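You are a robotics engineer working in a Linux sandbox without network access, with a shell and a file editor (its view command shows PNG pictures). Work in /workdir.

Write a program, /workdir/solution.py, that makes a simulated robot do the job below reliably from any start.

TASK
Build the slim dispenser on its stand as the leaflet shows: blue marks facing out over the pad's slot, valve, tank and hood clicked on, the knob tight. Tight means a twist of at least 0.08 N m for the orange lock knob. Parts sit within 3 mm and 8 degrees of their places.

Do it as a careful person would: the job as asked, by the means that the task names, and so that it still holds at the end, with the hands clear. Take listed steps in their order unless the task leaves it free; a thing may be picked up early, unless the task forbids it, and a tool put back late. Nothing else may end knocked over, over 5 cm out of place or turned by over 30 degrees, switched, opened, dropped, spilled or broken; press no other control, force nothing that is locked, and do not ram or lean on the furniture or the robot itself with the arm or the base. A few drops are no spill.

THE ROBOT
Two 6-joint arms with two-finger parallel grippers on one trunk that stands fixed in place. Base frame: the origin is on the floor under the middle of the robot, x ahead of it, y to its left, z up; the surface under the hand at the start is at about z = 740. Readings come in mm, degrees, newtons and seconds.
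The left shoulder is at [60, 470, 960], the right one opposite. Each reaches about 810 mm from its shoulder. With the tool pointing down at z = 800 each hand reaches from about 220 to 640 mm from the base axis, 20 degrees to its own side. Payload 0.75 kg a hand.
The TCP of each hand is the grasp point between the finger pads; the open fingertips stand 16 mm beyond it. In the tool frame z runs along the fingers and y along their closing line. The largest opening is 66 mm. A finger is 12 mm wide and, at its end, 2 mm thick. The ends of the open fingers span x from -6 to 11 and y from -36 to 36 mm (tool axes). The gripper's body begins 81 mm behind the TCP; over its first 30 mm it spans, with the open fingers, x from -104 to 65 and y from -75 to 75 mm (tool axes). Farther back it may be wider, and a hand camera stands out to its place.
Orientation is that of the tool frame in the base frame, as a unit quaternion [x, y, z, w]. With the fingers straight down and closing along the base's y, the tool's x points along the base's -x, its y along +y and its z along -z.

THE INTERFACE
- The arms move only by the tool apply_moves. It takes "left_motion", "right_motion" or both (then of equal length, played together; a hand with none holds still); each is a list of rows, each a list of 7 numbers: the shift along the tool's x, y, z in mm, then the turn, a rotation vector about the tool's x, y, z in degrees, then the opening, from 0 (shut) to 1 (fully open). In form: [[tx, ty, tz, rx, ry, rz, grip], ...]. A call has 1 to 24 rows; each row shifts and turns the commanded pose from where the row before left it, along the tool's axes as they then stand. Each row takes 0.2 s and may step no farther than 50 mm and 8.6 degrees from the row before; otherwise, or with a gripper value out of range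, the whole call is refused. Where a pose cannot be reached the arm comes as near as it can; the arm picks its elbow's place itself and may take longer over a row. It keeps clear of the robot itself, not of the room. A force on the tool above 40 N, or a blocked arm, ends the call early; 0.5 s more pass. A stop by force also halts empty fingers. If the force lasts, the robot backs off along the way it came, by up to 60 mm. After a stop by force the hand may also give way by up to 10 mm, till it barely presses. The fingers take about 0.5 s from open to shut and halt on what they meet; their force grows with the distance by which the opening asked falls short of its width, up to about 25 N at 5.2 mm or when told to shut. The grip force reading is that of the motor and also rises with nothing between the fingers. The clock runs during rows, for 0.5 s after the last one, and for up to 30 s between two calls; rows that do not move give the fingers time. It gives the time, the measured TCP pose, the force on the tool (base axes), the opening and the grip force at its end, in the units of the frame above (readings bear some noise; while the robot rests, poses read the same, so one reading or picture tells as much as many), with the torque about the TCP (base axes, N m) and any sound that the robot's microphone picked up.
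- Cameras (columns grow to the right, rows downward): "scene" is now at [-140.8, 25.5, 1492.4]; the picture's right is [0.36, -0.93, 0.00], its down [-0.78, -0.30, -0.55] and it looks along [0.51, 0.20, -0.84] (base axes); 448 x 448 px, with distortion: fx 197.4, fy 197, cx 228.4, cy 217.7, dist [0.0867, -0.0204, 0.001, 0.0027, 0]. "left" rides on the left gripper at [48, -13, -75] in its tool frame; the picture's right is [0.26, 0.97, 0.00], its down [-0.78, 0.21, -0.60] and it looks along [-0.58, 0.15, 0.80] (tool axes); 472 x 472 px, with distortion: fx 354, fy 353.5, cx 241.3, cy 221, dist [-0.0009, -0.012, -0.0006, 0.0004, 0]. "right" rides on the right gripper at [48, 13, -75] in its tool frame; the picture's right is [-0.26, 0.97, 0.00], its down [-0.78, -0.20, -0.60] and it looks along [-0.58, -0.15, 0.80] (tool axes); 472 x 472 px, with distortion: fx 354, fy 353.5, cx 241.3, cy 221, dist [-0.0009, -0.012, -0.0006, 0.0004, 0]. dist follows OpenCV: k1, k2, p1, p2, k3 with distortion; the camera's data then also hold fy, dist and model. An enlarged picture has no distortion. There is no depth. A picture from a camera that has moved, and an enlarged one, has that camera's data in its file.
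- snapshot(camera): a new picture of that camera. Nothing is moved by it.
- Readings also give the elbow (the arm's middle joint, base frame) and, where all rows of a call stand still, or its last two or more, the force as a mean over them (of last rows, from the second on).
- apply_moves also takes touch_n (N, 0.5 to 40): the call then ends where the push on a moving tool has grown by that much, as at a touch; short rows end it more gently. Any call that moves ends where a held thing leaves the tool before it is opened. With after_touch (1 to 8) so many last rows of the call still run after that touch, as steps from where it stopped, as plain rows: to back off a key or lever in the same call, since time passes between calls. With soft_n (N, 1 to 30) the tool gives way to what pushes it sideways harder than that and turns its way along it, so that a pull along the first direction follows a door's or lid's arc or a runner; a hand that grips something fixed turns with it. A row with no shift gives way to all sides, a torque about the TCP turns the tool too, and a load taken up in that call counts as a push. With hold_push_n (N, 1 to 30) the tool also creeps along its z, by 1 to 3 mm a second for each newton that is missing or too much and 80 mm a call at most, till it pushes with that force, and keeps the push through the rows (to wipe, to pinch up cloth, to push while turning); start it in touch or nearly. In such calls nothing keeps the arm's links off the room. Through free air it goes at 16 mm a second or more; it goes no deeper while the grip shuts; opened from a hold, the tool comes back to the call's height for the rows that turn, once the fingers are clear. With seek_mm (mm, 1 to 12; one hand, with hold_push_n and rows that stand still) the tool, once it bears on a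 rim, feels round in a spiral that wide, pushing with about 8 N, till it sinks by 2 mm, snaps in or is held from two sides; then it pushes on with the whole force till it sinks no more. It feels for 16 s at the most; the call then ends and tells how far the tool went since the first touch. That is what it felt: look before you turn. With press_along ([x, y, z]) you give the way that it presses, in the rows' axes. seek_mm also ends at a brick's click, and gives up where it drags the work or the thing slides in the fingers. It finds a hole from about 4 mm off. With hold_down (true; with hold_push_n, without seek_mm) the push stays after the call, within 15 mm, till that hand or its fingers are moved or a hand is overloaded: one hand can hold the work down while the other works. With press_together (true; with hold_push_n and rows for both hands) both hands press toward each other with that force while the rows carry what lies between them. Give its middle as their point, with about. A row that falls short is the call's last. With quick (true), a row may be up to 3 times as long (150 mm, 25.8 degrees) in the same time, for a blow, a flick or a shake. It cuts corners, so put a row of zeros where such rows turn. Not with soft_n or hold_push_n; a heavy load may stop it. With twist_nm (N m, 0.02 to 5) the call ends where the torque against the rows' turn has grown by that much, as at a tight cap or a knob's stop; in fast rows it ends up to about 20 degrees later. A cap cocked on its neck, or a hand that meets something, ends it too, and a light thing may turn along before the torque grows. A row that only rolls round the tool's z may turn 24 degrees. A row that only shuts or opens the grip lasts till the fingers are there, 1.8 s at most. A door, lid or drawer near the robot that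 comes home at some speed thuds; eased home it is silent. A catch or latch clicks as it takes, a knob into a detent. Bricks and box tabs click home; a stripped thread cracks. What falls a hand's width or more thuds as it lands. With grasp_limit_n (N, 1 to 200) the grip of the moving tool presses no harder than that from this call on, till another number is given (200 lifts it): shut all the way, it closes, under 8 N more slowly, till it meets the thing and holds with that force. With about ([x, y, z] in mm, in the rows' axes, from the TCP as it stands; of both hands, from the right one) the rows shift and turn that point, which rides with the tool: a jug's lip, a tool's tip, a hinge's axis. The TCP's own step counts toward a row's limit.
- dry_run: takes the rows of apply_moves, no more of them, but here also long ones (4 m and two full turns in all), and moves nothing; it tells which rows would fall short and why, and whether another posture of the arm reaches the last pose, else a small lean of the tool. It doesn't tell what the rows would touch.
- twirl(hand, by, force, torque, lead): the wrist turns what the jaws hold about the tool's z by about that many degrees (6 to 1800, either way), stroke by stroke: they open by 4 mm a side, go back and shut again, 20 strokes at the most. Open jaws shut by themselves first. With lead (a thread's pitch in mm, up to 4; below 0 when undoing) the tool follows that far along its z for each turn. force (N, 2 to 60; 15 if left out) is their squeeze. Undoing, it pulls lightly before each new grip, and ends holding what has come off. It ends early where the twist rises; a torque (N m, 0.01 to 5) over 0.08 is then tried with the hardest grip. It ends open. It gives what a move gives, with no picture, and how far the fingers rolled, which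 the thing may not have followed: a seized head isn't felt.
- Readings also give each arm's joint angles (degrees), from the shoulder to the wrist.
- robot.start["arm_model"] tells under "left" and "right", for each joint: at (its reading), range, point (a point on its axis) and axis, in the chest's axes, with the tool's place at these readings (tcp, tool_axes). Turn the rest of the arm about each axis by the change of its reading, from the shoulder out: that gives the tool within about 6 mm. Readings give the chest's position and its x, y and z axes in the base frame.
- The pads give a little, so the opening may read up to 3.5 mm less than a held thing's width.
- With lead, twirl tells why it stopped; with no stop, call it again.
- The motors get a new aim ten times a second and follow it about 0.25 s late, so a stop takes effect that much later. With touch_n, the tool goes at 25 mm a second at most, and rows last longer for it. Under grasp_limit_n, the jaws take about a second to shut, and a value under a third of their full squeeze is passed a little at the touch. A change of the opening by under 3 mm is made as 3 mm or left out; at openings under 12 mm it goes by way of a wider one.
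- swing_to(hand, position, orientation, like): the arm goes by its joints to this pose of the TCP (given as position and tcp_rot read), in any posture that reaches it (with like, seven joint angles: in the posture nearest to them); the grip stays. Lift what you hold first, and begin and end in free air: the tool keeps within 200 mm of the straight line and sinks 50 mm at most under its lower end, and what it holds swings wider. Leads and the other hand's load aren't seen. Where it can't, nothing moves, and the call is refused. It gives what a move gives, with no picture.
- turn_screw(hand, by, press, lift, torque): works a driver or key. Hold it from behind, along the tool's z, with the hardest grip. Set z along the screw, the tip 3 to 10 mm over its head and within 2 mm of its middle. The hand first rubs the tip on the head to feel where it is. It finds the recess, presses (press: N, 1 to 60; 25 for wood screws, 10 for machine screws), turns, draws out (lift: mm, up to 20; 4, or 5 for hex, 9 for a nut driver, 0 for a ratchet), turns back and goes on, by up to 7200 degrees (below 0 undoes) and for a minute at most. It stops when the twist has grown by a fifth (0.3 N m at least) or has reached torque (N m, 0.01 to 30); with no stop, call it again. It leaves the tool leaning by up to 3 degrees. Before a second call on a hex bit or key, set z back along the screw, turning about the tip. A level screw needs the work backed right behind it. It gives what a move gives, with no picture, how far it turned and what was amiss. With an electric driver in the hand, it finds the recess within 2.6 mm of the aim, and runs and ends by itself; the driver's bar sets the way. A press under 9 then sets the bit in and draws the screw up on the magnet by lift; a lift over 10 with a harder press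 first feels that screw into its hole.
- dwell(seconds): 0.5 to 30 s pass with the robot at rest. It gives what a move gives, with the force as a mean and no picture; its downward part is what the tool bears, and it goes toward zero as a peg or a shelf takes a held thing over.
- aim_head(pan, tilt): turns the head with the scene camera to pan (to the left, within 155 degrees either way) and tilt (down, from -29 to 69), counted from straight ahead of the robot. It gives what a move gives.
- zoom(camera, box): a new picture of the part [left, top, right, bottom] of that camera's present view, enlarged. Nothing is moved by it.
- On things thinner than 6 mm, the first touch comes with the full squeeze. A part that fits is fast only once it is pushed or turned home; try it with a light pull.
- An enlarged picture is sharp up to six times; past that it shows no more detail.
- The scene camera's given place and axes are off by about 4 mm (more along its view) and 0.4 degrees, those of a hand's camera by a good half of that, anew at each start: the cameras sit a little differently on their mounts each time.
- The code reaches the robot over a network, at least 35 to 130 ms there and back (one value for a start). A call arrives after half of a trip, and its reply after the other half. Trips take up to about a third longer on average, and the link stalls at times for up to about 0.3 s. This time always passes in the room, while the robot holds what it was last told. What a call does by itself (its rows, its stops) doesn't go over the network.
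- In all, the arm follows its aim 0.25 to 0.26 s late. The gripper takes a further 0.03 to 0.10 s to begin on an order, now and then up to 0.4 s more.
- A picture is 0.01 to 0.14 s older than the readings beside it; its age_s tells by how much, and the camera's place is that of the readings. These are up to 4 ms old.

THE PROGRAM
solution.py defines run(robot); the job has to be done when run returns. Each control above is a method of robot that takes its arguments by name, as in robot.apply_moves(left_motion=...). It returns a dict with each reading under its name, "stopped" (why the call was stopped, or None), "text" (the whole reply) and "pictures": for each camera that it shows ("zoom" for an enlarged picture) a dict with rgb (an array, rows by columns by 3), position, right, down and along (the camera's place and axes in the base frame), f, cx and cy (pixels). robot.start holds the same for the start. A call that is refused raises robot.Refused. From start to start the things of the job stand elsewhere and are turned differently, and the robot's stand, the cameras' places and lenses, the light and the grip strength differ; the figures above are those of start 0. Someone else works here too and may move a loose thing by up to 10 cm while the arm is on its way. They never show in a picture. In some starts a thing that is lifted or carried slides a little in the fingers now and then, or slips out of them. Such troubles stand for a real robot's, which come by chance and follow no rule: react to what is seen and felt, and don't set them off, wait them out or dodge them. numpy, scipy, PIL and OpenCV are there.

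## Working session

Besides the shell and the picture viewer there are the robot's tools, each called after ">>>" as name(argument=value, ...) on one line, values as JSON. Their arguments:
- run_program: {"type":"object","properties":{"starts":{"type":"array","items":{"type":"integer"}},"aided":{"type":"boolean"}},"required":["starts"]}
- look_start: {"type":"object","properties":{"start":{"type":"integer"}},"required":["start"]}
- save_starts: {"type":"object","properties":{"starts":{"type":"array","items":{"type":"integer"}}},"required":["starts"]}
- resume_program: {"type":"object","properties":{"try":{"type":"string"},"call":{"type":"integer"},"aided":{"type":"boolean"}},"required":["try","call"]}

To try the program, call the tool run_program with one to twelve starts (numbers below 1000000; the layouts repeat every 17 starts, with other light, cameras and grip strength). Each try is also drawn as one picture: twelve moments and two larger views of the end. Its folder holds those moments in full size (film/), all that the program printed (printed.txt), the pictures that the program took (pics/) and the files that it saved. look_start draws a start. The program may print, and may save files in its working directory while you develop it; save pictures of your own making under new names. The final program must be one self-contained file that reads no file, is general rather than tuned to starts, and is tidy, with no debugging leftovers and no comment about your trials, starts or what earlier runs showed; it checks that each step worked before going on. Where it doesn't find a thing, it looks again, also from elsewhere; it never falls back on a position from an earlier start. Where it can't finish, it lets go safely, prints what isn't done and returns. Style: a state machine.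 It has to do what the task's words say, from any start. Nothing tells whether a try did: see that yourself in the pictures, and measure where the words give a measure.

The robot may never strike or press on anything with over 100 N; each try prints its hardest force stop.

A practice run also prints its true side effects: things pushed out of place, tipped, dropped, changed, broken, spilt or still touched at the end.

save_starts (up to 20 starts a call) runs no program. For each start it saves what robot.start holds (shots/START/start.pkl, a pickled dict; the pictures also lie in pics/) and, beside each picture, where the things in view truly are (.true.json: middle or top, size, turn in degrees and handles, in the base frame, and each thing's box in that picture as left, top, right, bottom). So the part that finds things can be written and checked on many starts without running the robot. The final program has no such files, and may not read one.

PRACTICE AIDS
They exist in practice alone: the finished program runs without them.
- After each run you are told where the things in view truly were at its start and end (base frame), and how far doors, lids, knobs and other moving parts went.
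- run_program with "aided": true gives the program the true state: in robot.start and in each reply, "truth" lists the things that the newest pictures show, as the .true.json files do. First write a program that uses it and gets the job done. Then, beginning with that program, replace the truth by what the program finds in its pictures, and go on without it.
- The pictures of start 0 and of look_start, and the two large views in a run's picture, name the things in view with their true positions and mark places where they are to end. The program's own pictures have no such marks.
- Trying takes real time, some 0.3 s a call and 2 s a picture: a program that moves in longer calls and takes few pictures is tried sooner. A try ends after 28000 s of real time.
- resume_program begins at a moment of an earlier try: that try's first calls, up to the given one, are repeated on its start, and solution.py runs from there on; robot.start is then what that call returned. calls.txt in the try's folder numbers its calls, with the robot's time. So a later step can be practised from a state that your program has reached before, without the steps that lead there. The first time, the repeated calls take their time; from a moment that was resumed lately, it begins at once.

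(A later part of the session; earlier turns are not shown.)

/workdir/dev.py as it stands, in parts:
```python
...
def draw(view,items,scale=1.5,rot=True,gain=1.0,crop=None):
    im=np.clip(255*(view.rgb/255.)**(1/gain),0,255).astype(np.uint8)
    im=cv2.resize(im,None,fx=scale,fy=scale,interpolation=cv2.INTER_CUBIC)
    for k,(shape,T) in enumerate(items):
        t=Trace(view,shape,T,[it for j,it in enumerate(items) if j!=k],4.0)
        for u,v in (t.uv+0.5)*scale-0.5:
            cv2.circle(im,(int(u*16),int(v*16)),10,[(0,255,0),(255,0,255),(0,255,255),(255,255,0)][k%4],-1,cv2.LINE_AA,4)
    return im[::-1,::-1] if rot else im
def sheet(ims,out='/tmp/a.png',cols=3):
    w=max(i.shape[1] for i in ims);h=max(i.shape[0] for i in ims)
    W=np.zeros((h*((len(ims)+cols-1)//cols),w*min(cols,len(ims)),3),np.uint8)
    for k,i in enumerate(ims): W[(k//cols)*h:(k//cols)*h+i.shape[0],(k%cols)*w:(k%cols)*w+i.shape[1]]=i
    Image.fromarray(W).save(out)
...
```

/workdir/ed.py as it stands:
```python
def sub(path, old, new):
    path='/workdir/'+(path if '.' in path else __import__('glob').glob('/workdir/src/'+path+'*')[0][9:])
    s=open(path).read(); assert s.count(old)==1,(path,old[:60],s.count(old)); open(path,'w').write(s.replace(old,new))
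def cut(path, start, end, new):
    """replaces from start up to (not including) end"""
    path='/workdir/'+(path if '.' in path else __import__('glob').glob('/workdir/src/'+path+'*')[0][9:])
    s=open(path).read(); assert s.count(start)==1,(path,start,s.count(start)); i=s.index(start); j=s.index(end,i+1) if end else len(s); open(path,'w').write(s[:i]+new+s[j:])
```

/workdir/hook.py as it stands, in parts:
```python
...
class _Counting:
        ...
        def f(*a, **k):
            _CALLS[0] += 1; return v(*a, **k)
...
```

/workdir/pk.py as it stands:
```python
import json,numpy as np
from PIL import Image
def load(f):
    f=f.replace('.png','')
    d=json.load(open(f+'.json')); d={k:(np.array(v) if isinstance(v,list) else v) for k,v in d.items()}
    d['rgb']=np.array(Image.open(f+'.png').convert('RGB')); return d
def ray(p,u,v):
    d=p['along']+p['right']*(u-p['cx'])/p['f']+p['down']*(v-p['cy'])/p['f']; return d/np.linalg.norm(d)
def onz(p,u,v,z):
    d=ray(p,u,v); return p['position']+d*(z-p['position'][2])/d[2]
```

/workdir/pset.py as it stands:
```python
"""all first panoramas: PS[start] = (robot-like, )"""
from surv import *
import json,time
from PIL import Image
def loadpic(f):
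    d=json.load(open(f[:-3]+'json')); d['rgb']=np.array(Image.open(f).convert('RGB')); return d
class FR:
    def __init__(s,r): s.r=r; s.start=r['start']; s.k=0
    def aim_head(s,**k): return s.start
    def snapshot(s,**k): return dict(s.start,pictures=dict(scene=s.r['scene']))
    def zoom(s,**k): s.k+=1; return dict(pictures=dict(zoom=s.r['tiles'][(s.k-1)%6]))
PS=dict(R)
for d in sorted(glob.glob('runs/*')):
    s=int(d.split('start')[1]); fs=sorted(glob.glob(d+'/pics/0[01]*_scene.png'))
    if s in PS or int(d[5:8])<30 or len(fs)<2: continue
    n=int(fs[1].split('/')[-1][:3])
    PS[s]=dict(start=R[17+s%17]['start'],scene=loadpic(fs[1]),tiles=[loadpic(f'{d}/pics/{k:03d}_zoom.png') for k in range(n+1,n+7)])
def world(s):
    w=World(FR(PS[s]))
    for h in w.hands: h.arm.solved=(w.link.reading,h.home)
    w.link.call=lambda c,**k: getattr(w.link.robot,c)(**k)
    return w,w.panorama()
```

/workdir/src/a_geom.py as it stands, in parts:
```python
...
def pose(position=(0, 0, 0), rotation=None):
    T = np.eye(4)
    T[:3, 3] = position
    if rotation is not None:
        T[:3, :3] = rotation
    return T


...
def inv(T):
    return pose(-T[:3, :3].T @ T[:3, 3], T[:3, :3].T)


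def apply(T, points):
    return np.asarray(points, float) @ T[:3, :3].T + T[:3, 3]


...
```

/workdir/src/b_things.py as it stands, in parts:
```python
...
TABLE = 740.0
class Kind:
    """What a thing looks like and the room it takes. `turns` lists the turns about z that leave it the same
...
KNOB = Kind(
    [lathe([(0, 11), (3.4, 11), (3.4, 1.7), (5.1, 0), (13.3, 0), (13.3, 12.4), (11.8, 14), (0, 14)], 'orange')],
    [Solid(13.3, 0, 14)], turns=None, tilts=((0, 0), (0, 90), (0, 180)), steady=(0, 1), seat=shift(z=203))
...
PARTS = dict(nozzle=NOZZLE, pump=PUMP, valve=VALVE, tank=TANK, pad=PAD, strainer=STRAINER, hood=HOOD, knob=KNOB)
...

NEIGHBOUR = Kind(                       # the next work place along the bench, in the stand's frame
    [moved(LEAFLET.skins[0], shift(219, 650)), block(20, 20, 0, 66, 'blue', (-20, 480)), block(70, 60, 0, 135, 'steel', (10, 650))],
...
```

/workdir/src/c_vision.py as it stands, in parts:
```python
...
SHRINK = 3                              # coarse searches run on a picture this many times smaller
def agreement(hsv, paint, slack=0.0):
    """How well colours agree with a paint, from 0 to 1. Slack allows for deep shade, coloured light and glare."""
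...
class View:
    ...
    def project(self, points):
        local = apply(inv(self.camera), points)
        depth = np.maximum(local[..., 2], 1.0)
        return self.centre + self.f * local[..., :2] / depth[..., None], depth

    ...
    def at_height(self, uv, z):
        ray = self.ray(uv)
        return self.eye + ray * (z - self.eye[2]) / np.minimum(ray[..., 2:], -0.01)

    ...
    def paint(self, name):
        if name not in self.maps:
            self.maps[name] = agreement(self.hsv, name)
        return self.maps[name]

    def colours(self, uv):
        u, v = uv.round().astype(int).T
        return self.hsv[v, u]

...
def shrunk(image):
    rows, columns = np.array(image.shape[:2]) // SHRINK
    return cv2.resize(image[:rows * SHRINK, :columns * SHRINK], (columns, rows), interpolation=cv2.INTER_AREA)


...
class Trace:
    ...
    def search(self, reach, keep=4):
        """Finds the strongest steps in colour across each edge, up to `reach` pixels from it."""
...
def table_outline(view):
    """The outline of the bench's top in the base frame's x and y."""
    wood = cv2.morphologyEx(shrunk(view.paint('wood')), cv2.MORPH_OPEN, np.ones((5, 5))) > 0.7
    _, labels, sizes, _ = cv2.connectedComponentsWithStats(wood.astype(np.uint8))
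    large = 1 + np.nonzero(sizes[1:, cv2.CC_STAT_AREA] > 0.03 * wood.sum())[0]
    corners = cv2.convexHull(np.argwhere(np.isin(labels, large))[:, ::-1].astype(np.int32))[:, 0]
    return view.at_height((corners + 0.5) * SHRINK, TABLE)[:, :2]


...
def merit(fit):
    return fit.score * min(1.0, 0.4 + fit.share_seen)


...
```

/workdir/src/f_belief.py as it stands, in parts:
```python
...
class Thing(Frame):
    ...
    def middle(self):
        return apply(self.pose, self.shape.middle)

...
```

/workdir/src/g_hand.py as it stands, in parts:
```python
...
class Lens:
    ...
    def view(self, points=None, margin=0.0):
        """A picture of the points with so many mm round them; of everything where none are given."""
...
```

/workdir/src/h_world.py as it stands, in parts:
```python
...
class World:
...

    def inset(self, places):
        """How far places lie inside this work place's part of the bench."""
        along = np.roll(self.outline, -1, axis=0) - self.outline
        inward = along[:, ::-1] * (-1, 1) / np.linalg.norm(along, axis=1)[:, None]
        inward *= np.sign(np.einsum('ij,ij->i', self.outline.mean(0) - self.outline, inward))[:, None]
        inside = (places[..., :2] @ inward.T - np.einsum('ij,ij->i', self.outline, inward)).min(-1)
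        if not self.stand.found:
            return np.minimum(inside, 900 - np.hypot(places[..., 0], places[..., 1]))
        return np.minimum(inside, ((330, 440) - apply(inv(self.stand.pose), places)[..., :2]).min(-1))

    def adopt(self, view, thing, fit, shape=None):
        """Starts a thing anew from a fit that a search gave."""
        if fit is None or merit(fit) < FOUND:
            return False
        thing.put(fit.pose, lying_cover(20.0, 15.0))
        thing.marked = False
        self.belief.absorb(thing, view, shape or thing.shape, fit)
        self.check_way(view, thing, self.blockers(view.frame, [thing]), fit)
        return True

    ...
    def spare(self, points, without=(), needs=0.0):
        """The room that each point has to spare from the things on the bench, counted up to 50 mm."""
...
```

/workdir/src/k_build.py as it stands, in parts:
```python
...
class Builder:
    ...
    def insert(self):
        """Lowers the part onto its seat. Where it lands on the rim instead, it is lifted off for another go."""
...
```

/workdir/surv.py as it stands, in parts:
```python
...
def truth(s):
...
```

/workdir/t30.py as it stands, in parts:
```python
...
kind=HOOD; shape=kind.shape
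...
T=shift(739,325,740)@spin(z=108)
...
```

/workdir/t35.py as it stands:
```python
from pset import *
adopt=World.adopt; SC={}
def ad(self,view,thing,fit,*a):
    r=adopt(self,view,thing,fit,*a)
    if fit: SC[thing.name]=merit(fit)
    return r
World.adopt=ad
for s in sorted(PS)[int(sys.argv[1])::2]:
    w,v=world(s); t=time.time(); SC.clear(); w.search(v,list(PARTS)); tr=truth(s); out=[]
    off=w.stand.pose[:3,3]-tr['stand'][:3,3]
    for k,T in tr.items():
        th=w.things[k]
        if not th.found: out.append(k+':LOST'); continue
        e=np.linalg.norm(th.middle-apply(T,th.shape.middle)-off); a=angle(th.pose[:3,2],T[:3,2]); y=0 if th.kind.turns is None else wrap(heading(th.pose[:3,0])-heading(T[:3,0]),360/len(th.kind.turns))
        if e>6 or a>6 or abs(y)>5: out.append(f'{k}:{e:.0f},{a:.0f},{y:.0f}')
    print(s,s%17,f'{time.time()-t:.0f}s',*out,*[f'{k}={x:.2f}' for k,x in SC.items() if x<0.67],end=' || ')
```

```bash
cd /workdir; cat src/k_build.py
```

```text
# --------------------------------------------------------------------------- the job

SUPPORT = dict(nozzle='stand', pump='nozzle', valve='pump', tank='stand', pad='stand', strainer='tank', hood='tank', knob='hood')
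RIM = dict(PASSING, tank=9, hood=6)     # how far above its seat a part meets the rim that it goes into or over
INSIDE = dict(                          # and from where on it is caught there, so that pulling it back could undo the stack
    nozzle=15, pump=4.5, valve=4.5, tank=4.5, pad=8, strainer=20, hood=3.3, knob=8)
PROUD = dict(valve=1.5, tank=1.5, hood=1.5, knob=6.2)   # and how far it rests till it is clicked or screwed on
SETTLING = dict(strainer=0, knob=1)     # N; these go down by themselves, and a push would only rock the stack
CLICKS = ('valve', 'tank', 'hood')
TOPS = dict(                            # the opening and the height at which the fingertips press on a part
    nozzle=(17, 40), pump=(19, 36), valve=(0, 19), tank=(36, 152), pad=(0, 63), strainer=(31, 37), hood=(40, 24))
BASE = np.array(list(product((-48, 33), (-28, 28), (29, 52))))          # the regions that are watched while a part goes on
TOP = np.array(list(product((-33, 33), (-28, 28), (160, 187))))
TWIST = 0.14                            # N m; what the knob needs, with a margin for the reading
PATIENCE = 10                           # setbacks with one part before giving up


class Builder:
    """The state machine. Each state is a method that returns the next one."""

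    def __init__(self, robot):
        self.world, self.refusal = World(robot), robot.Refused
        self.link, self.todo = self.world.link, list(PARTS)
        self.move = self.hand = self.part = self.shun = self.arc = self.trouble = None
        self.setbacks = self.pecks = self.presses = self.unheard = self.unseen = 0
        self.heights, self.twists, self.drag = [], [], None

    def run(self):
        state = self.wake
        while state:
            try:
                state = state()
            except (Setback, self.refusal) as trouble:
                self.setbacks, self.trouble = self.setbacks + 1, trouble
                state = self.recover if self.setbacks < PATIENCE + 4 else self.let_go if state != self.let_go else None
        print('Not fitted: %s; %s.' % (', '.join(self.todo), self.trouble) if self.todo else 'The dispenser is built.')

    # ----------------------------------------------------------------------- finding and choosing

    def wake(self):
        for hand in self.world.hands:
            self.world.gauge(hand)
        return self.survey

    def survey(self):
        world = self.world
        for hand in world.hands:
            world.park(hand)
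        if not self.todo or self.setbacks >= PATIENCE:
            return None
        view = world.panorama()
        if self.setbacks and self.part and (self.unsupported(0) or not self.part.found):
            self.take_stock(view)
        world.search(view, self.todo, self.part if self.part and self.part.name == self.todo[0] else None)
        return self.plan if world.things[self.todo[0]].found else self.scout

    def take_stock(self, view):
        """Puts the parts that are no longer on their seats back on the list."""
        things = self.world.things
        for name in reversed(PARTS):
            if name not in self.todo:
                things[name].found = self.world.observe(view, things[name]) is not False
        self.todo = [name for name in PARTS if name in self.todo or not things[name].found]

    def scout(self):
        """Looks for the next part with the hands' cameras, on its seat and from over several places of the bench."""
        world = self.world
        due = world.things[self.todo[0]]
        places = [(x, y, TABLE) for x, y in ((380, -170), (350, 60), (380, 300), (620, 320), (560, 110), (590, -150))]
        for place in [apply(world.stand.pose @ due.kind.seat, due.shape.middle)] * world.stand.found + places:
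            hand = world.hands[int(place[1] < 0)]
            T = vantage(world, hand, np.array([place]), leans=(0, 12), distances=(330, 400))
            if T is not None:
                hand.arm.set_opening(WIDEST)
                world.travel(hand, T)
                if world.stand.found and hand.lens.covers(world.stand.corners):
                    world.look(hand.lens, [world.stand])
                hand.drift()
                world.search(hand.lens.view(), [due.name], due)
                due.found = due.found and world.credible(hand.lens, due)
                world.park(hand)
            if due.found:
                return self.plan
        raise Setback('the %s is nowhere to be seen' % due.name)

    def plan(self):
        """Chooses the next move: of the next part, or else of a later one that is in its way."""
        world = self.world
        part = self.part = world.things[self.todo[0]]
        if self.mounted() and (self.presses < 4 or part.kind in (HOOD, KNOB)):      # pulling these would undo the stack
            return self.wind if part.kind is KNOB and not self.tight() else self.press
        self.shun, self.pecks, self.presses, self.heights, self.twists = None, 0, 0, [], []
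        self.move = Planner(world, part, self.setbacks).first_move()
        for other in sorted(self.near(part, 120), key=lambda thing: np.linalg.norm(thing.middle - part.middle)):
            if self.move is None and other.name in self.todo and Planner(world, part, without=[other]).first_move():
                self.shun = part.middle
                self.move = Planner(world, other, self.setbacks, shun=self.shun).first_move()
        self.move = self.move or best_shove(world, part, self.setbacks)
        if self.move is None:
            part.found = False
            raise Setback('no hand can take the %s' % part.name)
        self.hand, self.part = self.move.hand, self.move.part
        return self.approach

    def near(self, part, reach):
        return [thing for thing in self.world.known([part]) if thing.name not in ('leaflet', 'neighbour')
                and np.linalg.norm(thing.middle - part.middle) < reach + thing.shape.radius]

    # ----------------------------------------------------------------------- picking up

    def gripping(self):
        """The tool's pose for the planned grip, as the part lies now."""
        return self.part.pose @ self.move.grip.pose

    def confirm(self, others=()):
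        """Measures the part with the hand that is about to take it."""
        part = self.part
        part.found = bool(self.world.look(self.hand.lens, [part, *others], part.corners))
        if not part.found or max(gap(part.pose, self.move.start)) > 30:
            raise Setback('the %s is not where it was' % part.name)

    def approach(self):
        self.hand.arm.set_opening(self.move.grip.opening)
        self.world.travel(self.hand, backed(self.gripping(), STANDOFF))
        self.part.loosen(lying_cover(2.0, 2.0), self.part.middle)
        self.confirm(self.near(self.part, 50))
        return self.shove if len(self.move.path) else self.grasp

    def shove(self):
        """Pushes a part that no hand can take to where one can."""
        hand, part = self.hand, self.part
        hand.arm.set_opening(0)
        hand.glide(backed(self.gripping(), 40))
        if self.world.look(hand.lens, [part]) is False:
            raise Setback('the %s is not where it was' % part.name)
        hand.glide(self.gripping(), 8)
        hand.arm.touching, path = True, part.pose @ self.move.path
        part.found, self.setbacks = False, self.setbacks + 1
        hand.follow([T for a, b in zip(path, path[1:]) for T in line(a, b, 6)] + [path[-2]])
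        hand.withdraw()
        return self.survey

    def grasp(self):
        hand, part = self.hand, self.part
        hand.glide(backed(self.gripping(), 35))
        for back in (14, 3):
            self.confirm()
            hand.steer(backed(self.gripping(), back))
        self.confirm()
        for _ in range(3):
            hand.creep(self.gripping())
            if np.linalg.norm(hand.miss(self.gripping())) < 1.2:
                break
        hand.arm.touching = True
        hand.arm.set_opening(0, grasp_limit_n=200)
        if abs(hand.width - self.move.grip.width + 1.3) > 3:
            raise Setback('the fingers missed the %s' % part.name)
        hand.drift()
        hand.held, hand.held_width, self.unseen = part, hand.width, 0
        part.hang_on(hand.tool)
        self.inspect()
        return self.lift

    def inspect(self):
        """Measures how the part sits in the fingers."""
        hand, part = self.hand, self.part
        for mm, degrees in ((1.0, 2.0), (4.0, 8.0)):
            part.loosen(spread(mm, degrees), apply(hand.pose, TIP))
            if self.world.look(hand.lens, [part]) is not False:
                self.unseen = 0
                return
        self.unseen += 1
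        raise Setback('the %s does not show in the fingers' % part.name)

    def lift(self):
        """Lifts the part till it is clear of everything."""
        world, hand = self.world, self.hand
        for mm in (rise(world, self.part), 30, 30, 30, 30, 30):
            if hand.arm.touching or (world.room(hand) < 10 and hand.posture(raised(hand.pose, mm)) is not None):
                hand.glide(raised(hand.pose, mm), 7)
                hand.arm.touching = False
        if self.unseen < 2:
            self.inspect()
        return self.carry

    # ----------------------------------------------------------------------- putting in place

    def support(self):
        return self.world.things[SUPPORT[self.part.name]]

    def unsupported(self, misses=2):
        """Whether the top of the stack has been missed in more views than that."""
        return self.support().kind in (TANK, HOOD) and self.support().name not in self.todo and self.support().misses > misses

    def seat(self):
        """Where the part belongs, going by the thing that it goes on."""
        return self.support().pose @ inv(self.support().kind.seat) @ self.part.kind.seat

    def offset(self):
        """How far the part is to the side of its seat and above it, in mm, and how far it is turned from it."""
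        error, turns = inv(self.seat()) @ self.part.pose, self.part.kind.turns
        turned = min(gap(error, spin(z=a))[1] for a in turns) if turns else angle(error[:3, 2], UP)
        return np.hypot(error[0, 3], error[1, 3]), error[2, 3], turned

    def mounted(self):
        aside, height, turned = self.offset()
        return aside < 3.5 and turned < 9 and -4 < height < INSIDE[self.part.name] + 0.7

    def placing(self, height=0.0):
        """The tool's pose that holds the part so high over its goal. After misses, the aim circles round the seat."""
        under = self.support() if self.move.seats else self.world.stand
        dither = turn(UP * 137 * self.pecks)[0] * np.clip(0.25 * (self.pecks - 2), 0, 0.9)
        return pose(dither + UP * height) @ under.pose @ inv(under.kind.seat) @ self.move.goal @ inv(self.part.local)

    def foot(self):
        return self.part.local[:3, 3]

    def miss(self, height=0.0):
        """From so high over its goal to where the foot of the part is."""
        return self.hand.miss(self.placing(height), self.foot())

    def carry(self):
        """Brings the part over its goal. One that has slid out of measure is put down, to be taken anew."""
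        world, hand, part = self.world, self.hand, self.part
        askew = self.unseen > 1
        aside = askew or self.setbacks >= PATIENCE or self.unsupported()
        move = Planner(world, part, shun=world.stand.middle if aside else self.shun).first_move()
        if move is None:
            raise Setback('there is no place for the %s' % part.name)
        self.move = move
        if askew:
            world.travel(hand, self.placing(LIFT + 15 + TABLE - apply(self.placing(), hand.load())[:, 2].min()))
            return self.set_down
        world.travel(hand, self.placing(PASSING[part.name] + 30 if move.seats else LIFT), self.inspect if part.kind is TANK else None)
        self.inspect()
        if not move.seats:
            hand.glide(self.placing(12), 6)
            return self.set_down
        joint = apply(self.seat(), part.shape.points[::3] * (1, 1, 0) + UP * (RIM[part.name] + 2))
        self.watch()
        T = vantage(world, world.other(hand), joint, unit(joint.mean(0) - hand.camera.pose[:3, 3]), [part])
        if T is not None:
            world.travel(world.other(hand), T)
        return self.align

    def watch(self):
        """Measures the part against what it goes on, with each camera that has them in sight, and gives what each one
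        tells. Where a camera misses it, the part or the arm is not where it seems, and it looks again with more doubt."""
        world, part = self.world, self.part
        site = np.r_[part.corners, apply(world.stand.pose, BASE if part.kind.seat[2, 3] < 100 else TOP)]
        things = list(dict.fromkeys([part, self.support(), world.stand] + [world.things['tank']] * (part.kind is PAD)))
        before, seen = part.pose, []
        if part.name in MARKS and not part.marked:
            world.look(world.head, [part])
        if part.kind is HOOD:
            world.look(world.head, things, np.r_[site, self.support().corners])
        for hand in (self.hand, world.other(self.hand)):
            if hand.lens.covers(part.corners) and gap(hand.camera.pose, part.pose)[0] < 450:
                seen.append(world.look(hand.lens, things, site))
                if seen[-1] is False:
                    frame, doubt = (self.hand.tool, spread(5.0, 1.0)) if self.hand.held else (part, spread(3.0, 4.0))
                    frame.loosen(doubt, part.middle)
                    seen[-1] = world.look(hand.lens, things, site)
        if gap(before, part.pose)[1] > 90:
            raise Setback('the %s faces the wrong way' % part.name)
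        return seen

    def align(self):
        """Brings the part down to just over the rim, in line with it. The hood has next to no play."""
        hand, name = self.hand, self.part.name
        rim = RIM[name]
        for height in sorted({PASSING[name] + 17, rim + 17, rim + 10}, reverse=True):
            if height < self.miss()[2] + 2:
                if False in self.watch() and not self.pecks and self.setbacks < 3:
                    raise Setback('the cameras disagree about the %s' % name)
                hand.steer(self.placing(height), self.foot())
        for _ in range(3):
            self.watch()
            error = twist_between(hand.pose, self.placing())[3:]
            if np.linalg.norm(error) < 1.5 and (name != 'hood' or abs(error[2]) < 0.4):
                break
            hand.glide(self.placing(rim + 8), 6)
        if self.unsupported():
            raise Setback('the %s is not on its seat' % self.support().name)
        hand.creep(self.placing(rim + 4), self.foot())
        self.watch()
        for _ in range(4):
            miss = self.miss(rim)
            if np.hypot(miss[0], miss[1]) < 0.7:
                break
            hand.creep(self.placing(rim + max(miss[2] - 0.5, 2)), self.foot())
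        return self.insert

    def set_down(self):
        self.hand.descend(self.placing(), self.foot())
        return self.release

    def insert(self):
        """Lowers the part onto its seat. Where it lands on the rim instead, it is lifted off for another go."""
        hand, name = self.hand, self.part.name
        before, proud = self.miss()[2], PROUD.get(name, 0)
        for _ in range(3):
            hand.descend(self.placing(proud), self.foot(), RIM[name] - proud)
            if not proud + 2.5 < self.miss()[2] < RIM[name] - 1:
                break
        hand.bear((SETTLING.get(name, 4),))
        self.support().loosen(spread(0.3, 0.1), self.support().middle)
        self.inspect()
        self.watch()
        _, height, turned = self.offset()
        sinking = proud + 2.5 < height < min(before, RIM[name]) - 1.5
        if height < INSIDE[name] and turned < (4 if name == 'hood' else 8) and not sinking:
            return self.click if name in CLICKS else self.release
        hand.bear((0,))
        if sinking:
            return self.insert
        hand.creep(self.placing(max(RIM[name] + 5, height + 4)), self.foot())
        hand.arm.touching = False
        self.pecks += 1
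        if self.pecks % (8 if name == 'hood' else 4) == 0:
            self.support().loosen(spread(2.0, 0.5), self.support().middle)
            raise Setback('the %s does not go in' % name)
        return self.align

    def click(self):
        self.hand.bear((10, 16, 22), self.latched)
        self.hand.bear((0,))
        return self.release

    def release(self):
        hand, part = self.hand, self.part
        hand.held = None
        part.hang_on(self.world.stand)
        hand.arm.set_opening(hand.held_width + 14)
        hand.withdraw(10 * (part.pose[2, 2] > 0.9))
        if not self.move.seats:
            part.loosen(spread(1.5, 2.0), part.middle)
        return self.verify if self.move.seats else self.survey

    # ----------------------------------------------------------------------- making fast

    def latched(self):
        """Whether as many catches were heard to hold as there should be by now."""
        wanted = sum(name not in self.todo[1:] for name in CLICKS)
        return self.link.snaps - self.link.pops + self.unheard >= wanted

    def reach_top(self, thing, height, opening):
        """Brings the handiest hand near to the top of a part that sits in its place."""
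        world, point = self.world, apply(thing.pose, UP * height)
        hand, self.arc = widest_arc(world, thing, point, opening)
        self.hand = hand
        world.park(world.other(hand))
        hand.arm.set_opening(opening)
        world.travel(hand, backed(pose(point) @ self.arc[len(self.arc) // 2], 45))
        self.review()

    def review(self):
        """Measures the part anew where it sits."""
        for thing, doubt in ((self.support(), spread(0.5, 0.2)), (self.part, spread(1.5, 1.5))):
            if thing is not self.world.stand:
                thing.loosen(doubt, thing.middle)
        self.part.found = any(self.watch())
        if not self.part.found or not self.mounted():
            raise Setback('the %s is not on its seat' % self.part.name)

    def press(self):
        """Presses the part home with the fingertips, and all that lies under it. The catches do not take under a
        push on the knob, so the fingertips go on the hood to both sides of it. A loose part is also set upright."""
        thing = self.support() if self.part.kind is KNOB else self.part
        opening, height = TOPS[thing.name]
        self.presses += 1
        self.reach_top(thing, height, opening)
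        hand, T = self.hand, self.arc[len(self.arc) // 2]
        edge = TIP + (5 * (T[2, 0] < -0.1), 0, 0)

        def touching(above):
            return pose(apply(thing.pose, UP * height) + UP * above - apply(T, edge)) @ T

        hand.glide(touching(10), 8)
        self.watch()
        hand.creep(touching(4), edge)
        hand.descend(touching(0), edge)
        if thing.name in CLICKS:
            hand.bear((6, 11, 16, 21, 26)[:3 + self.presses], self.latched)
        else:
            hand.bear((3,))
            hand.creep(pose((apply(self.seat(), UP * height) - apply(thing.pose, UP * height)) * (1, 1, 0)) @ hand.pose)
            hand.bear((8,))
        hand.bear((3,))
        hand.withdraw(15)
        return self.verify

    def around(self, i, sunk=0.0):
        """A pose of the arc round the knob. Leaning fingers reach a little past its axis, so as not to slide off."""
        ahead = self.arc[i][:3, 2] * (1, 1, 0)
        return pose(apply(self.part.pose, UP * (4 + 3 * np.linalg.norm(ahead) - sunk)) + 5 * ahead) @ self.arc[i]

    def stroke(self, stops, grip):
        """Turns the knob along the arc with a grip of so many N. Gives the mean of the twists read at the stops after
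        the first, or None where the fingers lost hold."""
        hand, first, twists = self.hand, stops[0], []
        here = min(range(len(self.arc)), key=lambda i: gap(self.arc[i], hand.pose)[1])
        hand.follow([self.around(i) for i in [*range(here, first, -1), first]])
        self.review()
        for _ in range(2):
            if np.linalg.norm(hand.miss(self.around(first))) > 0.6:
                hand.creep(self.around(first))
        hand.arm.touching = True
        if grip:
            hand.arm.set_opening(0, grasp_limit_n=grip)
        for start, end in zip(stops, stops[1:]):
            if hand.arm.follow([hand.as_read(self.around(i, (i - first) / (stops[-1] - first))) for i in range(start + 1, end + 1)]):
                hand.arm.set_opening(42)
                hand.withdraw()
                return None
            twists.append(hand.twist_about(self.part.middle))
        hand.arm.set_opening(42)
        hand.arm.touching = False
        return np.mean(twists)

    def tight(self):
        return sum(twist > TWIST for twist in self.twists) >= 2

    def wind(self):
        """Brings the open fingers round the knob."""
        self.reach_top(self.part, 6, 42)
        self.hand.glide(self.around(len(self.arc) // 2), 8)
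        self.drag = None
        return self.run_down

    def run_down(self):
        """Runs the knob down its thread, with a grip so light that it hardly rocks the stack."""
        stalled = len(self.heights) > 3 and self.heights[-4] - 0.3 < self.heights[-1] < 3
        if stalled or len(self.heights) * len(self.arc) > 700:
            return self.tighten
        held = self.stroke((0, len(self.arc) - 1), 1.5) is not None
        self.heights.append(self.offset()[1])
        return self.run_down if held else self.wind

    def tighten(self):
        """Turns the knob on in short, firm strokes, which slip when it is tight. The twist on it is what the arm
        reads beyond its own drag, as felt with open fingers."""
        stops = np.unique(np.clip(len(self.arc) // 2 + np.array([-5, 0, 2, 4]), 0, len(self.arc) - 1))
        if self.drag is None:
            self.drag = self.stroke(stops, 0)
            return self.wind if self.drag is None else self.tighten
        if len(self.twists) > 60:
            raise Setback('the knob does not get tight')
        twist = self.stroke(stops, min(10 + 2.5 * sum(twist > TWIST / 3 for twist in self.twists), 24))
        self.twists.append(0.0 if twist is None else twist - self.drag)
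        if twist is None:
            return self.wind
        if not self.tight():
            return self.tighten
        self.hand.withdraw()
        return self.verify

    def verify(self):
        """Goes on to the next part only when this one is seen to be home and heard to be fast."""
        part = self.part
        self.review()
        if part.kind is KNOB and not self.tight():
            return self.wind
        (_, height, turned), fast = self.offset(), self.latched() or part.name not in PROUD
        if self.presses < 4 and not (fast and (height < 1.3 and turned < 3.5 or part.kind is KNOB or self.presses > 1)):
            return self.press
        if height > 2.5 + (part.kind is KNOB) or not (fast or self.setbacks > 2):
            raise Setback('the %s does not go home' % part.name)
        if part.name in PROUD:
            self.unheard = sum(name not in self.todo[1:] for name in CLICKS) - self.link.snaps + self.link.pops
        part.put(self.world.stand.pose @ part.kind.seat, spread(0.4, 0.3), self.world.stand)
        self.todo.remove(part.name)
        self.setbacks = self.presses = 0
        return self.survey

    # ----------------------------------------------------------------------- setbacks

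    def recover(self):
        """Carries on with a part that is still in the fingers; else backs the hands off and looks at everything anew."""
        world = self.world
        for hand in world.hands:
            if hand.held and hand.width < hand.held_width - 2.5:
                hand.held.found, hand.held = False, None
            if hand.held:
                world.park(world.other(hand))
                return self.release if self.move.seats and self.mounted() else self.lift
            if hand.arm.touching or world.room(hand) < 10:
                hand.arm.set_opening(hand.width + 14)
                hand.withdraw()
        return self.survey

    def let_go(self):
        """The last resort: lowers a part that is still in the fingers till it bears on something, and lets go."""
        for hand in self.world.hands:
            part, hand.held = hand.held, None
            if part:
                hand.descend(raised(hand.pose, TABLE - apply(part.pose, part.shape.points)[:, 2].min()), TIP)
            if hand.arm.touching:
                hand.arm.set_opening(hand.width + 14)
                hand.withdraw()
        return None


def run(robot):
    Builder(robot).run()
```

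```bash
cd /workdir; cat > t41.py <<'E'
from pset import *
import dev
h0=hunt
def h2(view,kind,rests,*a):
    r=h0(view,kind,rests,*a)
    if kind is KNOB: print([(round(float(merit(f)),2),round(f.edges,2),round(float(f.paint),2),float(f.pose[2,2].round(1)),apply(f.pose,kind.shape.middle).round().tolist()) for f in r[:4]])
    return r
dev.hunt=h2
ims=[]
for s in map(int,sys.argv[1:]):
    w,v=world(s); w.search(v,list(PARTS)); k=w.things['knob']; print(s,truth(s)['knob'][:3,3], k.pose[:3,2:].T.round(1))
    u,vv=v.project(k.middle)[0].astype(int)
    for it in ([],[(k.shape,k.pose)]):
        im=draw(v,it,6,False); ims.append(im[max(vv*6-240,0):vv*6+240,max(u*6-240,0):u*6+240])
sheet(ims,cols=4)
E
python t41.py 59 9
```

```text
[]
[(0.54, 0.54, 0.99, 0.0, [392.0, 223.0, 753.0])]
59 [400. 227. 740.] [[ -0.9  -0.3   0.2]
 [398.2 225.6 752.9]]
[(0.63, 0.77, 1.0, 1.0, [349.0, 184.0, 747.0])]
[(0.52, 0.64, 1.0, -1.0, [348.0, 183.0, 747.0]), (0.46, 0.57, 1.0, 0.0, [344.0, 182.0, 753.0])]
9 [347. 181. 740.] [[ -0.    0.    1. ]
 [349.4 183.6 740. ]]
```

View /tmp/a.png

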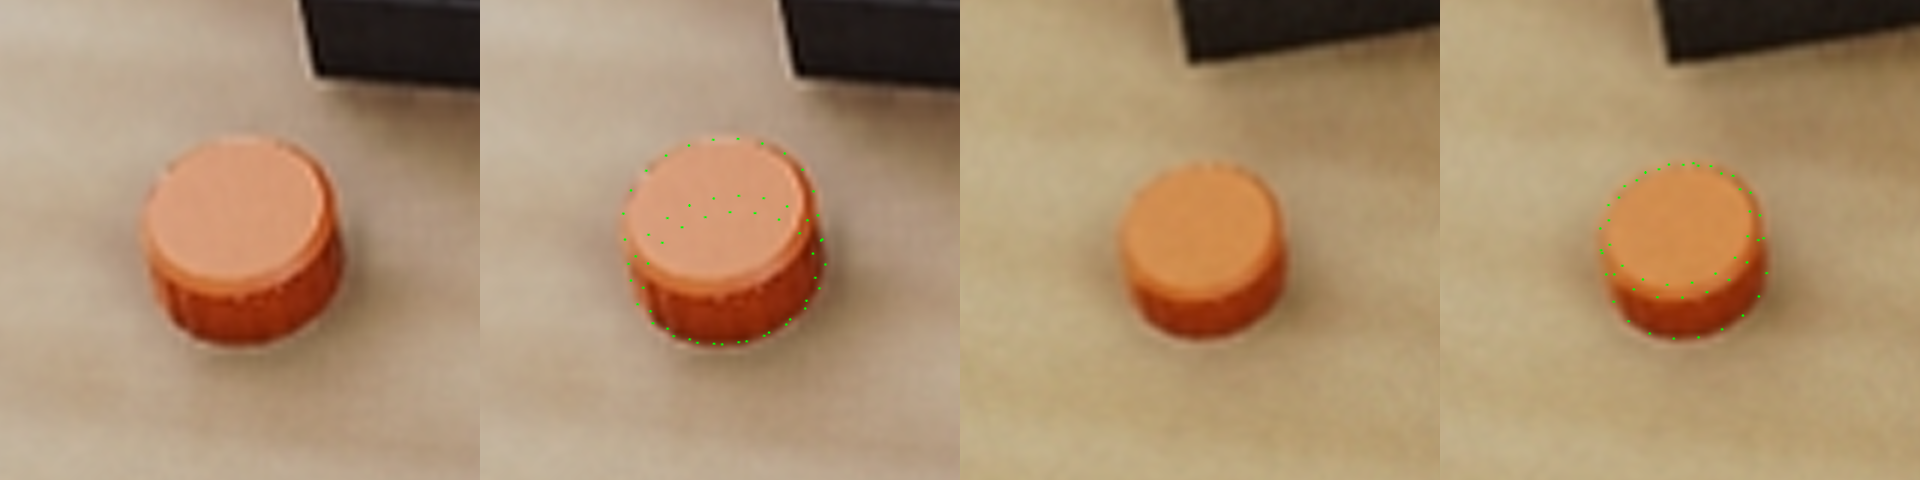

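```bash
cd /workdir; cat > t42.py <<'E'
from pset import *
ims=[]
for s in map(int,sys.argv[1:]):
    w,v=world(s); w.search(v,[n for n in PARTS if n!='knob']); p=np.array([[402.,228,747]]); print(w.outline.round(), w.inset(p), w.spare(p))
    print({k:t.middle.round().tolist() for k,t in w.things.items() if t.found})
    ims+= [cv2.resize(v.rgb,None,fx=.6,fy=.6), cv2.resize((np.dstack([v.paint('wood'),v.paint('orange'),v.paint('orange')])*255).astype(np.uint8),None,fx=.6,fy=.6)]
sheet(ims,cols=2)
E
python t42.py 59
```

```text
[[ 218. -247.]
 [ 216. -234.]
 [ 217.   14.]
 [ 218.  159.]
 [ 218.  176.]
 [ 219.  190.]
 [ 223.  204.]
 [ 232.  206.]
 [ 377.  228.]
 [ 520.  194.]
 [ 730. -142.]
 [ 734. -184.]
 [ 735. -229.]
 [ 732. -247.]
 [ 719. -249.]
 [ 490. -249.]
 [ 311. -248.]
 [ 294. -248.]
 [ 226. -248.]] [-5.45] [30.33]
{'stand': [423.0, 89.0, 766.0], 'rack': [323.0, -101.0, 757.0], 'holder': [433.0, -56.0, 750.0], 'leaflet': [605.0, 102.0, 875.0], 'nozzle': [279.0, -153.0, 760.0], 'pump': [323.0, -101.0, 784.0], 'valve': [323.0, -151.0, 776.0], 'tank': [290.0, 75.0, 768.0], 'pad': [433.0, -56.0, 776.0], 'strainer': [300.0, 194.0, 758.0], 'hood': [460.0, 191.0, 757.0], 'neighbour': [524.0, 739.0, 872.0]}
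```

View /tmp/a.png

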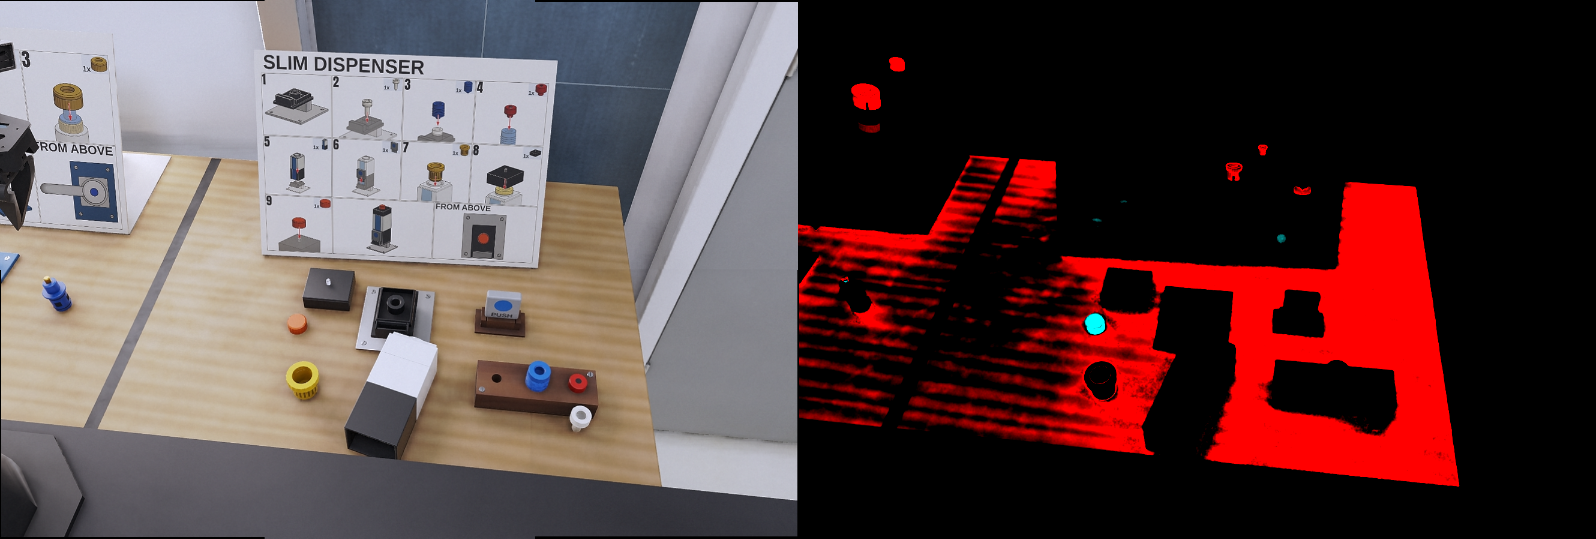

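```bash
cd /workdir; cat > t43.py <<'E'
from pset import *
import dev
def outline2(view):
    wood = shrunk(agreement(view.hsv,'wood',0.5))
    wood = cv2.morphologyEx(wood, cv2.MORPH_OPEN, np.ones((5, 5))) > 0.7
    _, labels, sizes, _ = cv2.connectedComponentsWithStats(wood.astype(np.uint8))
    large = 1 + np.nonzero(sizes[1:, cv2.CC_STAT_AREA] > 0.03 * wood.sum())[0]
    corners = cv2.convexHull(np.argwhere(np.isin(labels, large))[:, ::-1].astype(np.int32))[:, 0]
    return view.at_height((corners + 0.5) * SHRINK, TABLE)[:, :2]
for s in sorted(PS):
    w,v=world(s); st=truth(s)['stand'][:2,3]
    out=[]
    for f in (table_outline,outline2):
        o=f(v)-st; w.outline=o+st
        pts=np.array([[-170,380,0],[300,400,0],[-170,-320,0],[290,-320,0]])+np.r_[st,0]
        ins=w.inset(pts)
        out.append(f'{o.min(0).round()} {o.max(0).round()} {ins.round()}')
    h=v.colours(v.project(np.array([[st[0]-50+k,st[1]+330,740] for k in range(0,100,3)]))[0])
    print(s,*out, np.percentile(h[:,0],[5,95]).round(),np.percentile(h[:,1],[5,95]).round(2))
E
python t43.py
```

```text
0 [-199. -339.] [329. 726.] [28. 26. 18. 17.] [-199. -340.] [331. 729.] [29. 28. 19. 18.] [36. 48.] [0.02 0.08]
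1 [-239. -337.] [311. 911.] [68. -8. 16. 17.] [-239. -338.] [313. 918.] [69. -8. 18. 17.] [ 39. 202.] [0.04 0.35]
2 [-227. -341.] [335. 902.] [57. 13. 20. 20.] [-228. -342.] [336. 916.] [57. 13. 21. 21.] [39. 42.] [0.27 0.33]
3 [-234. -326.] [317. 914.] [64. -8.  6.  4.] [-288. -327.] [318. 914.] [114.  -8.   7.   5.] [26. 38.] [0.03 0.34]
4 [-209. -343.] [320. 645.] [35. 19. 20. 23.] [-210. -344.] [321. 645.] [35. 20. 21. 23.] [38. 41.] [0.31 0.37]
5 [-235. -346.] [321. 908.] [63. -8. 25. 25.] [-284. -347.] [323. 911.] [113.  -8.  26.  25.] [35. 37.] [0.39 0.47]
6 [-199. -338.] [332. 677.] [28. 22. 17. 15.] [-200. -338.] [333. 679.] [29. 23. 17. 16.] [43. 49.] [0.25 0.31]
7 [-233. -347.] [327. 688.] [ 63. -40.  26.  26.] [-250. -356.] [328. 688.] [ 80. -40.  27.  27.] [36. 39.] [0.4  0.58]
8 [-223. -342.] [323. 734.] [47. 18. 21. 21.] [-223. -342.] [323. 747.] [48. 18. 21. 21.] [38. 41.] [0.31 0.41]
9 [-232. -337.] [980. 876.] [ 62.  13.  17. -53.] [-247. -339.] [1160.  903.] [ 68.  13.  18. -39.] [40. 42.] [0.24 0.32]
10 [-202. -332.] [320. 780.] [32. 20. 12.  9.] [-202. -333.] [321. 784.] [32. 21. 12. 10.] [41. 99.] [0.17 0.29]
17 [-198. -338.] [322. 658.] [26. 22. 17. 17.] [-199. -339.] [323. 660.] [27. 23. 18. 18.] [187. 206.] [0.02 0.08]
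18 [-248. -336.] [303. 797.] [78. -8. 16. 11.] [-310. -339.] [305. 850.] [129.  -8.  19.  11.] [29. 49.] [0.07 0.47]
19 [-228. -340.] [329. 715.] [55. 13. 18. 19.] [-229. -342.] [331. 740.] [57. 13. 19. 20.] [36. 40.] [0.29 0.34]
20 [-228. -331.] [331. 881.] [58. -8. 10. 11.] [-230. -333.] [333. 883.] [59. -8. 12. 12.] [27. 46.] [0.02 0.21]
21 [-200. -342.] [324. 638.] [30. 20. 21. 20.] [-200. -345.] [325. 654.] [30. 24. 22. 21.] [35. 38.] [0.34 0.42]
22 [-225. -342.] [339. 770.] [54. -8. 19. 22.] [-226. -343.] [341. 880.] [55. -8. 21. 23.] [41. 44.] [0.2  0.26]
23 [-227. -355.] [325. 852.] [52. 21. 30. 33.] [-425. -668.] [459. 855.] [224.  29.  51. 139.] [35. 37.] [0.38 0.48]
24 [-236. -338.] [323. 642.] [ 66. -40.  17.  15.] [-237. -338.] [324. 642.] [ 66. -40.  18.  15.] [36. 47.] [0.28 0.91]
25 [-207. -336.] [316. 725.] [37.  9. 16. 14.] [-208. -337.] [316. 803.] [38. 14. 16. 15.] [34. 36.] [0.34 0.43]
26 [-236. -347.] [849. 714.] [ 66.  13.  26. -44.] [-254. -354.] [849. 719.] [ 84.  13.  27. -37.] [36. 39.] [0.36 0.42]
27 [-198. -352.] [334. 834.] [27. 28. 23. 30.] [-198. -452.] [336. 834.] [27. 28. 24. 46.] [37. 55.] [0.13 0.42]
28 [-226. -338.] [340. 836.] [54. 38. 15. 18.] [-241. -342.] [342. 899.] [63. 42. 17. 19.] [39. 41.] [0.29 0.35]
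29 [-226. -335.] [336. 861.] [ 54. -13.  15.  11.] [-226. -335.] [337. 861.] [ 55. -13.  15.  13.] [40. 42.] [0.34 0.41]
30 [-245. -335.] [324. 825.] [73. 24. 14. 14.] [-247. -337.] [325. 830.] [76. 25. 15. 15.] [34. 37.] [0.38 0.5 ]
31 [-243. -344.] [329. 847.] [72. 13. 23. 24.] [-245. -349.] [330. 847.] [75. 13. 24. 24.] [36. 64.] [0.03 0.46]
32 [-232. -342.] [328. 712.] [62. 13. 21. 20.] [-248. -470.] [842. 721.] [67. 13. 56. 90.] [36. 37.] [0.41 0.48]
33 [-238. -346.] [320. 700.] [68. 12. 26. 25.] [-239. -348.] [321. 704.] [69. 12. 27. 26.] [37. 40.] [0.32 0.38]
38 [-233. -340.] [327. 732.] [55. 20. 19. 18.] [-236. -370.] [1311.  803.] [57. 29. 22. 22.] [35. 36.] [0.4  0.51]
44 [-200. -335.] [320. 769.] [28. 20. 14. 14.] [-200. -335.] [321. 773.] [28. 21. 15. 15.] [43. 74.] [0.14 0.28]
45 [-233. -346.] [330. 974.] [57. 30. 20. 26.] [-235. -348.] [331. 978.] [59. 30. 22. 27.] [33. 36.] [0.33 0.4 ]
46 [-237. -338.] [315. 635.] [ 67. -13.  18.  17.] [-240. -338.] [316. 641.] [ 70. -13.  18.  17.] [37. 40.] [0.31 0.4 ]
47 [-229. -346.] [335. 885.] [58. 21. 25. 25.] [-231. -347.] [336. 986.] [58. 27. 26. 26.] [37. 44.] [0.23 0.28]
48 [-238. -338.] [321. 697.] [68. 13. 18. 16.] [-239. -339.] [322. 702.] [69. 13. 19. 16.] [ 36. 187.] [0.02 0.37]
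49 [-219. -336.] [345. 921.] [49. 13. 15. 16.] [-220. -336.] [977. 925.] [50. 13. 15. 16.] [38. 39.] [0.36 0.45]
50 [-232. -339.] [321. 694.] [62. 13. 19. 18.] [-233. -340.] [322. 697.] [63. 13. 19. 19.] [35. 39.] [0.26 0.32]
51 [-224. -337.] [320. 893.] [47. 19. 15. 16.] [-225. -337.] [320. 897.] [48. 19. 16. 17.] [206. 216.] [0.07 0.19]
52 [-234. -344.] [330. 928.] [63. -8. 23. 22.] [-300. -541.] [333. 931.] [127.  -8.  73.  25.] [24. 39.] [0.05 0.51]
53 [-238. -335.] [313. 677.] [68.  6. 15. 12.] [-239. -336.] [314. 889.] [69. 11. 16. 12.] [34. 38.] [0.26 0.31]
54 [-227. -339.] [344. 865.] [56. -8. 18. 18.] [-283. -339.] [344. 867.] [104.  -8.  19.  18.] [44. 76.] [0.01 0.08]
55 [-197. -337.] [328. 781.] [27. 23. 16. 15.] [-222. -338.] [328. 787.] [45. 23. 16. 15.] [42. 45.] [0.23 0.29]
56 [-233. -341.] [326. 857.] [62. -8. 21. 20.] [-235. -342.] [326. 857.] [64. -8. 22. 20.] [39. 42.] [0.28 0.33]
57 [-207. -352.] [314. 653.] [32. 12. 27. 24.] [-207. -352.] [315. 655.] [32. 12. 28. 25.] [41. 44.] [0.22 0.27]
58 [-234. -341.] [326. 702.] [ 63. -40.  20.  20.] [-234. -342.] [327. 704.] [ 64. -40.  21.  20.] [37. 44.] [0.27 0.84]
59 [-204. -339.] [315. 138.] [-258. -335.   18.   19.] [-204. -339.] [317. 650.] [32. 15. 18. 19.] [33. 37.] [0.11 0.18]
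60 [-228. -342.] [1020.  778.] [ 54.  13.  20. -48.] [-229. -343.] [1117.  871.] [ 55.  13.  21. -38.] [39. 43.] [0.24 0.31]
61 [-192. -341.] [337. 781.] [22. 35. 18. 20.] [-193. -343.] [337. 781.] [23. 35. 19. 21.] [37. 60.] [0.06 0.4 ]
62 [-242. -331.] [305. 770.] [70.  5. 11.  9.] [-256. -332.] [306. 770.] [86.  6. 12. 10.] [36. 39.] [0.34 0.41]
63 [-236. -343.] [313. 956.] [ 64. -13.  21.  21.] [-237. -344.] [315. 960.] [ 64. -13.  23.  21.] [39. 43.] [0.26 0.32]
64 [-232. -343.] [326. 971.] [58. 23. 20. 22.] [-247. -352.] [328. 975.] [65. 28. 24. 24.] [34. 38.] [0.33 0.38]
65 [-237. -324.] [309. 625.] [  50. -126.    3.    3.] [-237. -325.] [319. 802.] [62. 13.  4.  4.] [ 45. 187.] [0.02 0.19]
66 [-230. -346.] [338. 893.] [60. 13. 24. 26.] [-247. -347.] [1158.  897.] [76. 13. 25. 26.] [33. 35.] [0.35 0.41]
67 [-239. -327.] [308. 874.] [68.  5.  7.  4.] [-240. -328.] [309. 874.] [70.  9.  8.  4.] [41. 46.] [0.26 0.33]
68 [-215. -340.] [319. 741.] [41. 16. 19. 20.] [-215. -342.] [320. 819.] [41. 17. 20. 20.] [ 54. 190.] [0.03 0.06]
```

```bash
cd /workdir; cat > /tmp/e.py <<'E'
import sys; sys.path.insert(0,'/workdir')
from ed import *
cut('h','    def inset(self, places):','    def adopt(','''    def inset(self, places):
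        """How far places lie inside the stand's work place or, till the stand is found, inside the bench as it shows."""
        if self.stand.found:
            local = apply(inv(self.stand.pose), places)[..., :2]
            return np.minimum(local - WORK_PLACE[0], WORK_PLACE[1] - local).min(-1)
        along = np.roll(self.outline, -1, axis=0) - self.outline
        inward = along[:, ::-1] * (-1, 1) / np.linalg.norm(along, axis=1)[:, None]
        inward *= np.sign(np.einsum('ij,ij->i', self.outline.mean(0) - self.outline, inward))[:, None]
        inside = (places[..., :2] @ inward.T - np.einsum('ij,ij->i', self.outline, inward)).min(-1)
        return np.minimum(inside, 900 - np.hypot(places[..., 0], places[..., 1]))

''')
sub('b','NEIGHBOUR = Kind(                       # the next work place along the bench, in the stand\'s frame','''WORK_PLACE = np.array([(-230, -338), (325, 440)])       # the part of the bench round the stand, which is bolted to it
NEIGHBOUR = Kind(                       # the next work place along the bench, in the stand's frame''')
sub('c',"shrunk(view.paint('wood'))","shrunk(agreement(view.hsv, 'wood', 0.4))")
E
python /tmp/e.py; grep -n "inset" src/*.py;  (python t35.py 0 > /tmp/o0.txt &  python t35.py 1 > /tmp/o1.txt; wait); cat /tmp/o0.txt /tmp/o1.txt | tr '|' '\n' | grep -E "[:=]" | tr '\n' '|'
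```

```text
src/h_world.py:151:    def inset(self, places):
src/h_world.py:176:            return steep & (np.minimum(self.inset(places), self.spare(places)) > 0)
src/h_world.py:221:        return part.parent is self.stand or min(self.spare(points, [part]).min(), self.inset(points).min()) > -4
src/i_plan.py:112:        spots = spots[np.minimum(world.inset(spots), world.spare(spots, self.without)) > 25]
src/i_plan.py:119:            room = np.minimum(world.inset(outline) + 10, world.spare(outline, self.without)).min(-1)
src/i_plan.py:197:        return world.spare(points, [part]).min() > -8 and world.inset(points).min() > -0.3 * part.shape.radius
0 0 17s tank:1,0,-180 | 8 8 13s stand=0.62 | 10 10 14s nozzle:1,14,0 tank:0,0,-180 | 20 3 12s leaflet:92,0,0 | 24 7 15s stand=0.63 | 49 15 7s stand=0.65 | 59 8 10s stand=0.66 strainer=0.64 | 61 10 10s nozzle:1,14,0 tank:0,0,180 | 3 3 15s leaflet:94,0,0 stand=0.62 | 5 5 13s stand=0.63 | 7 7 13s stand=0.63 | 9 9 13s knob=0.63 | 17 0 14s nozzle:25,180,0 nozzle=0.61 | 25 8 17s stand=0.62 | 27 10 15s nozzle:1,15,0 tank:1,0,180 | 29 12 11s tank:2,0,-180 | 31 14 11s stand=0.66 | 33 16 8s stand=0.65 | 44 10 10s nozzle:1,14,0 tank:0,0,180 | 46 12 8s tank:1,0,180 | 50 16 10s stand=0.66 | 54 3 8s leaflet:91,0,0 | 58 7 7s stand=0.60 |
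```

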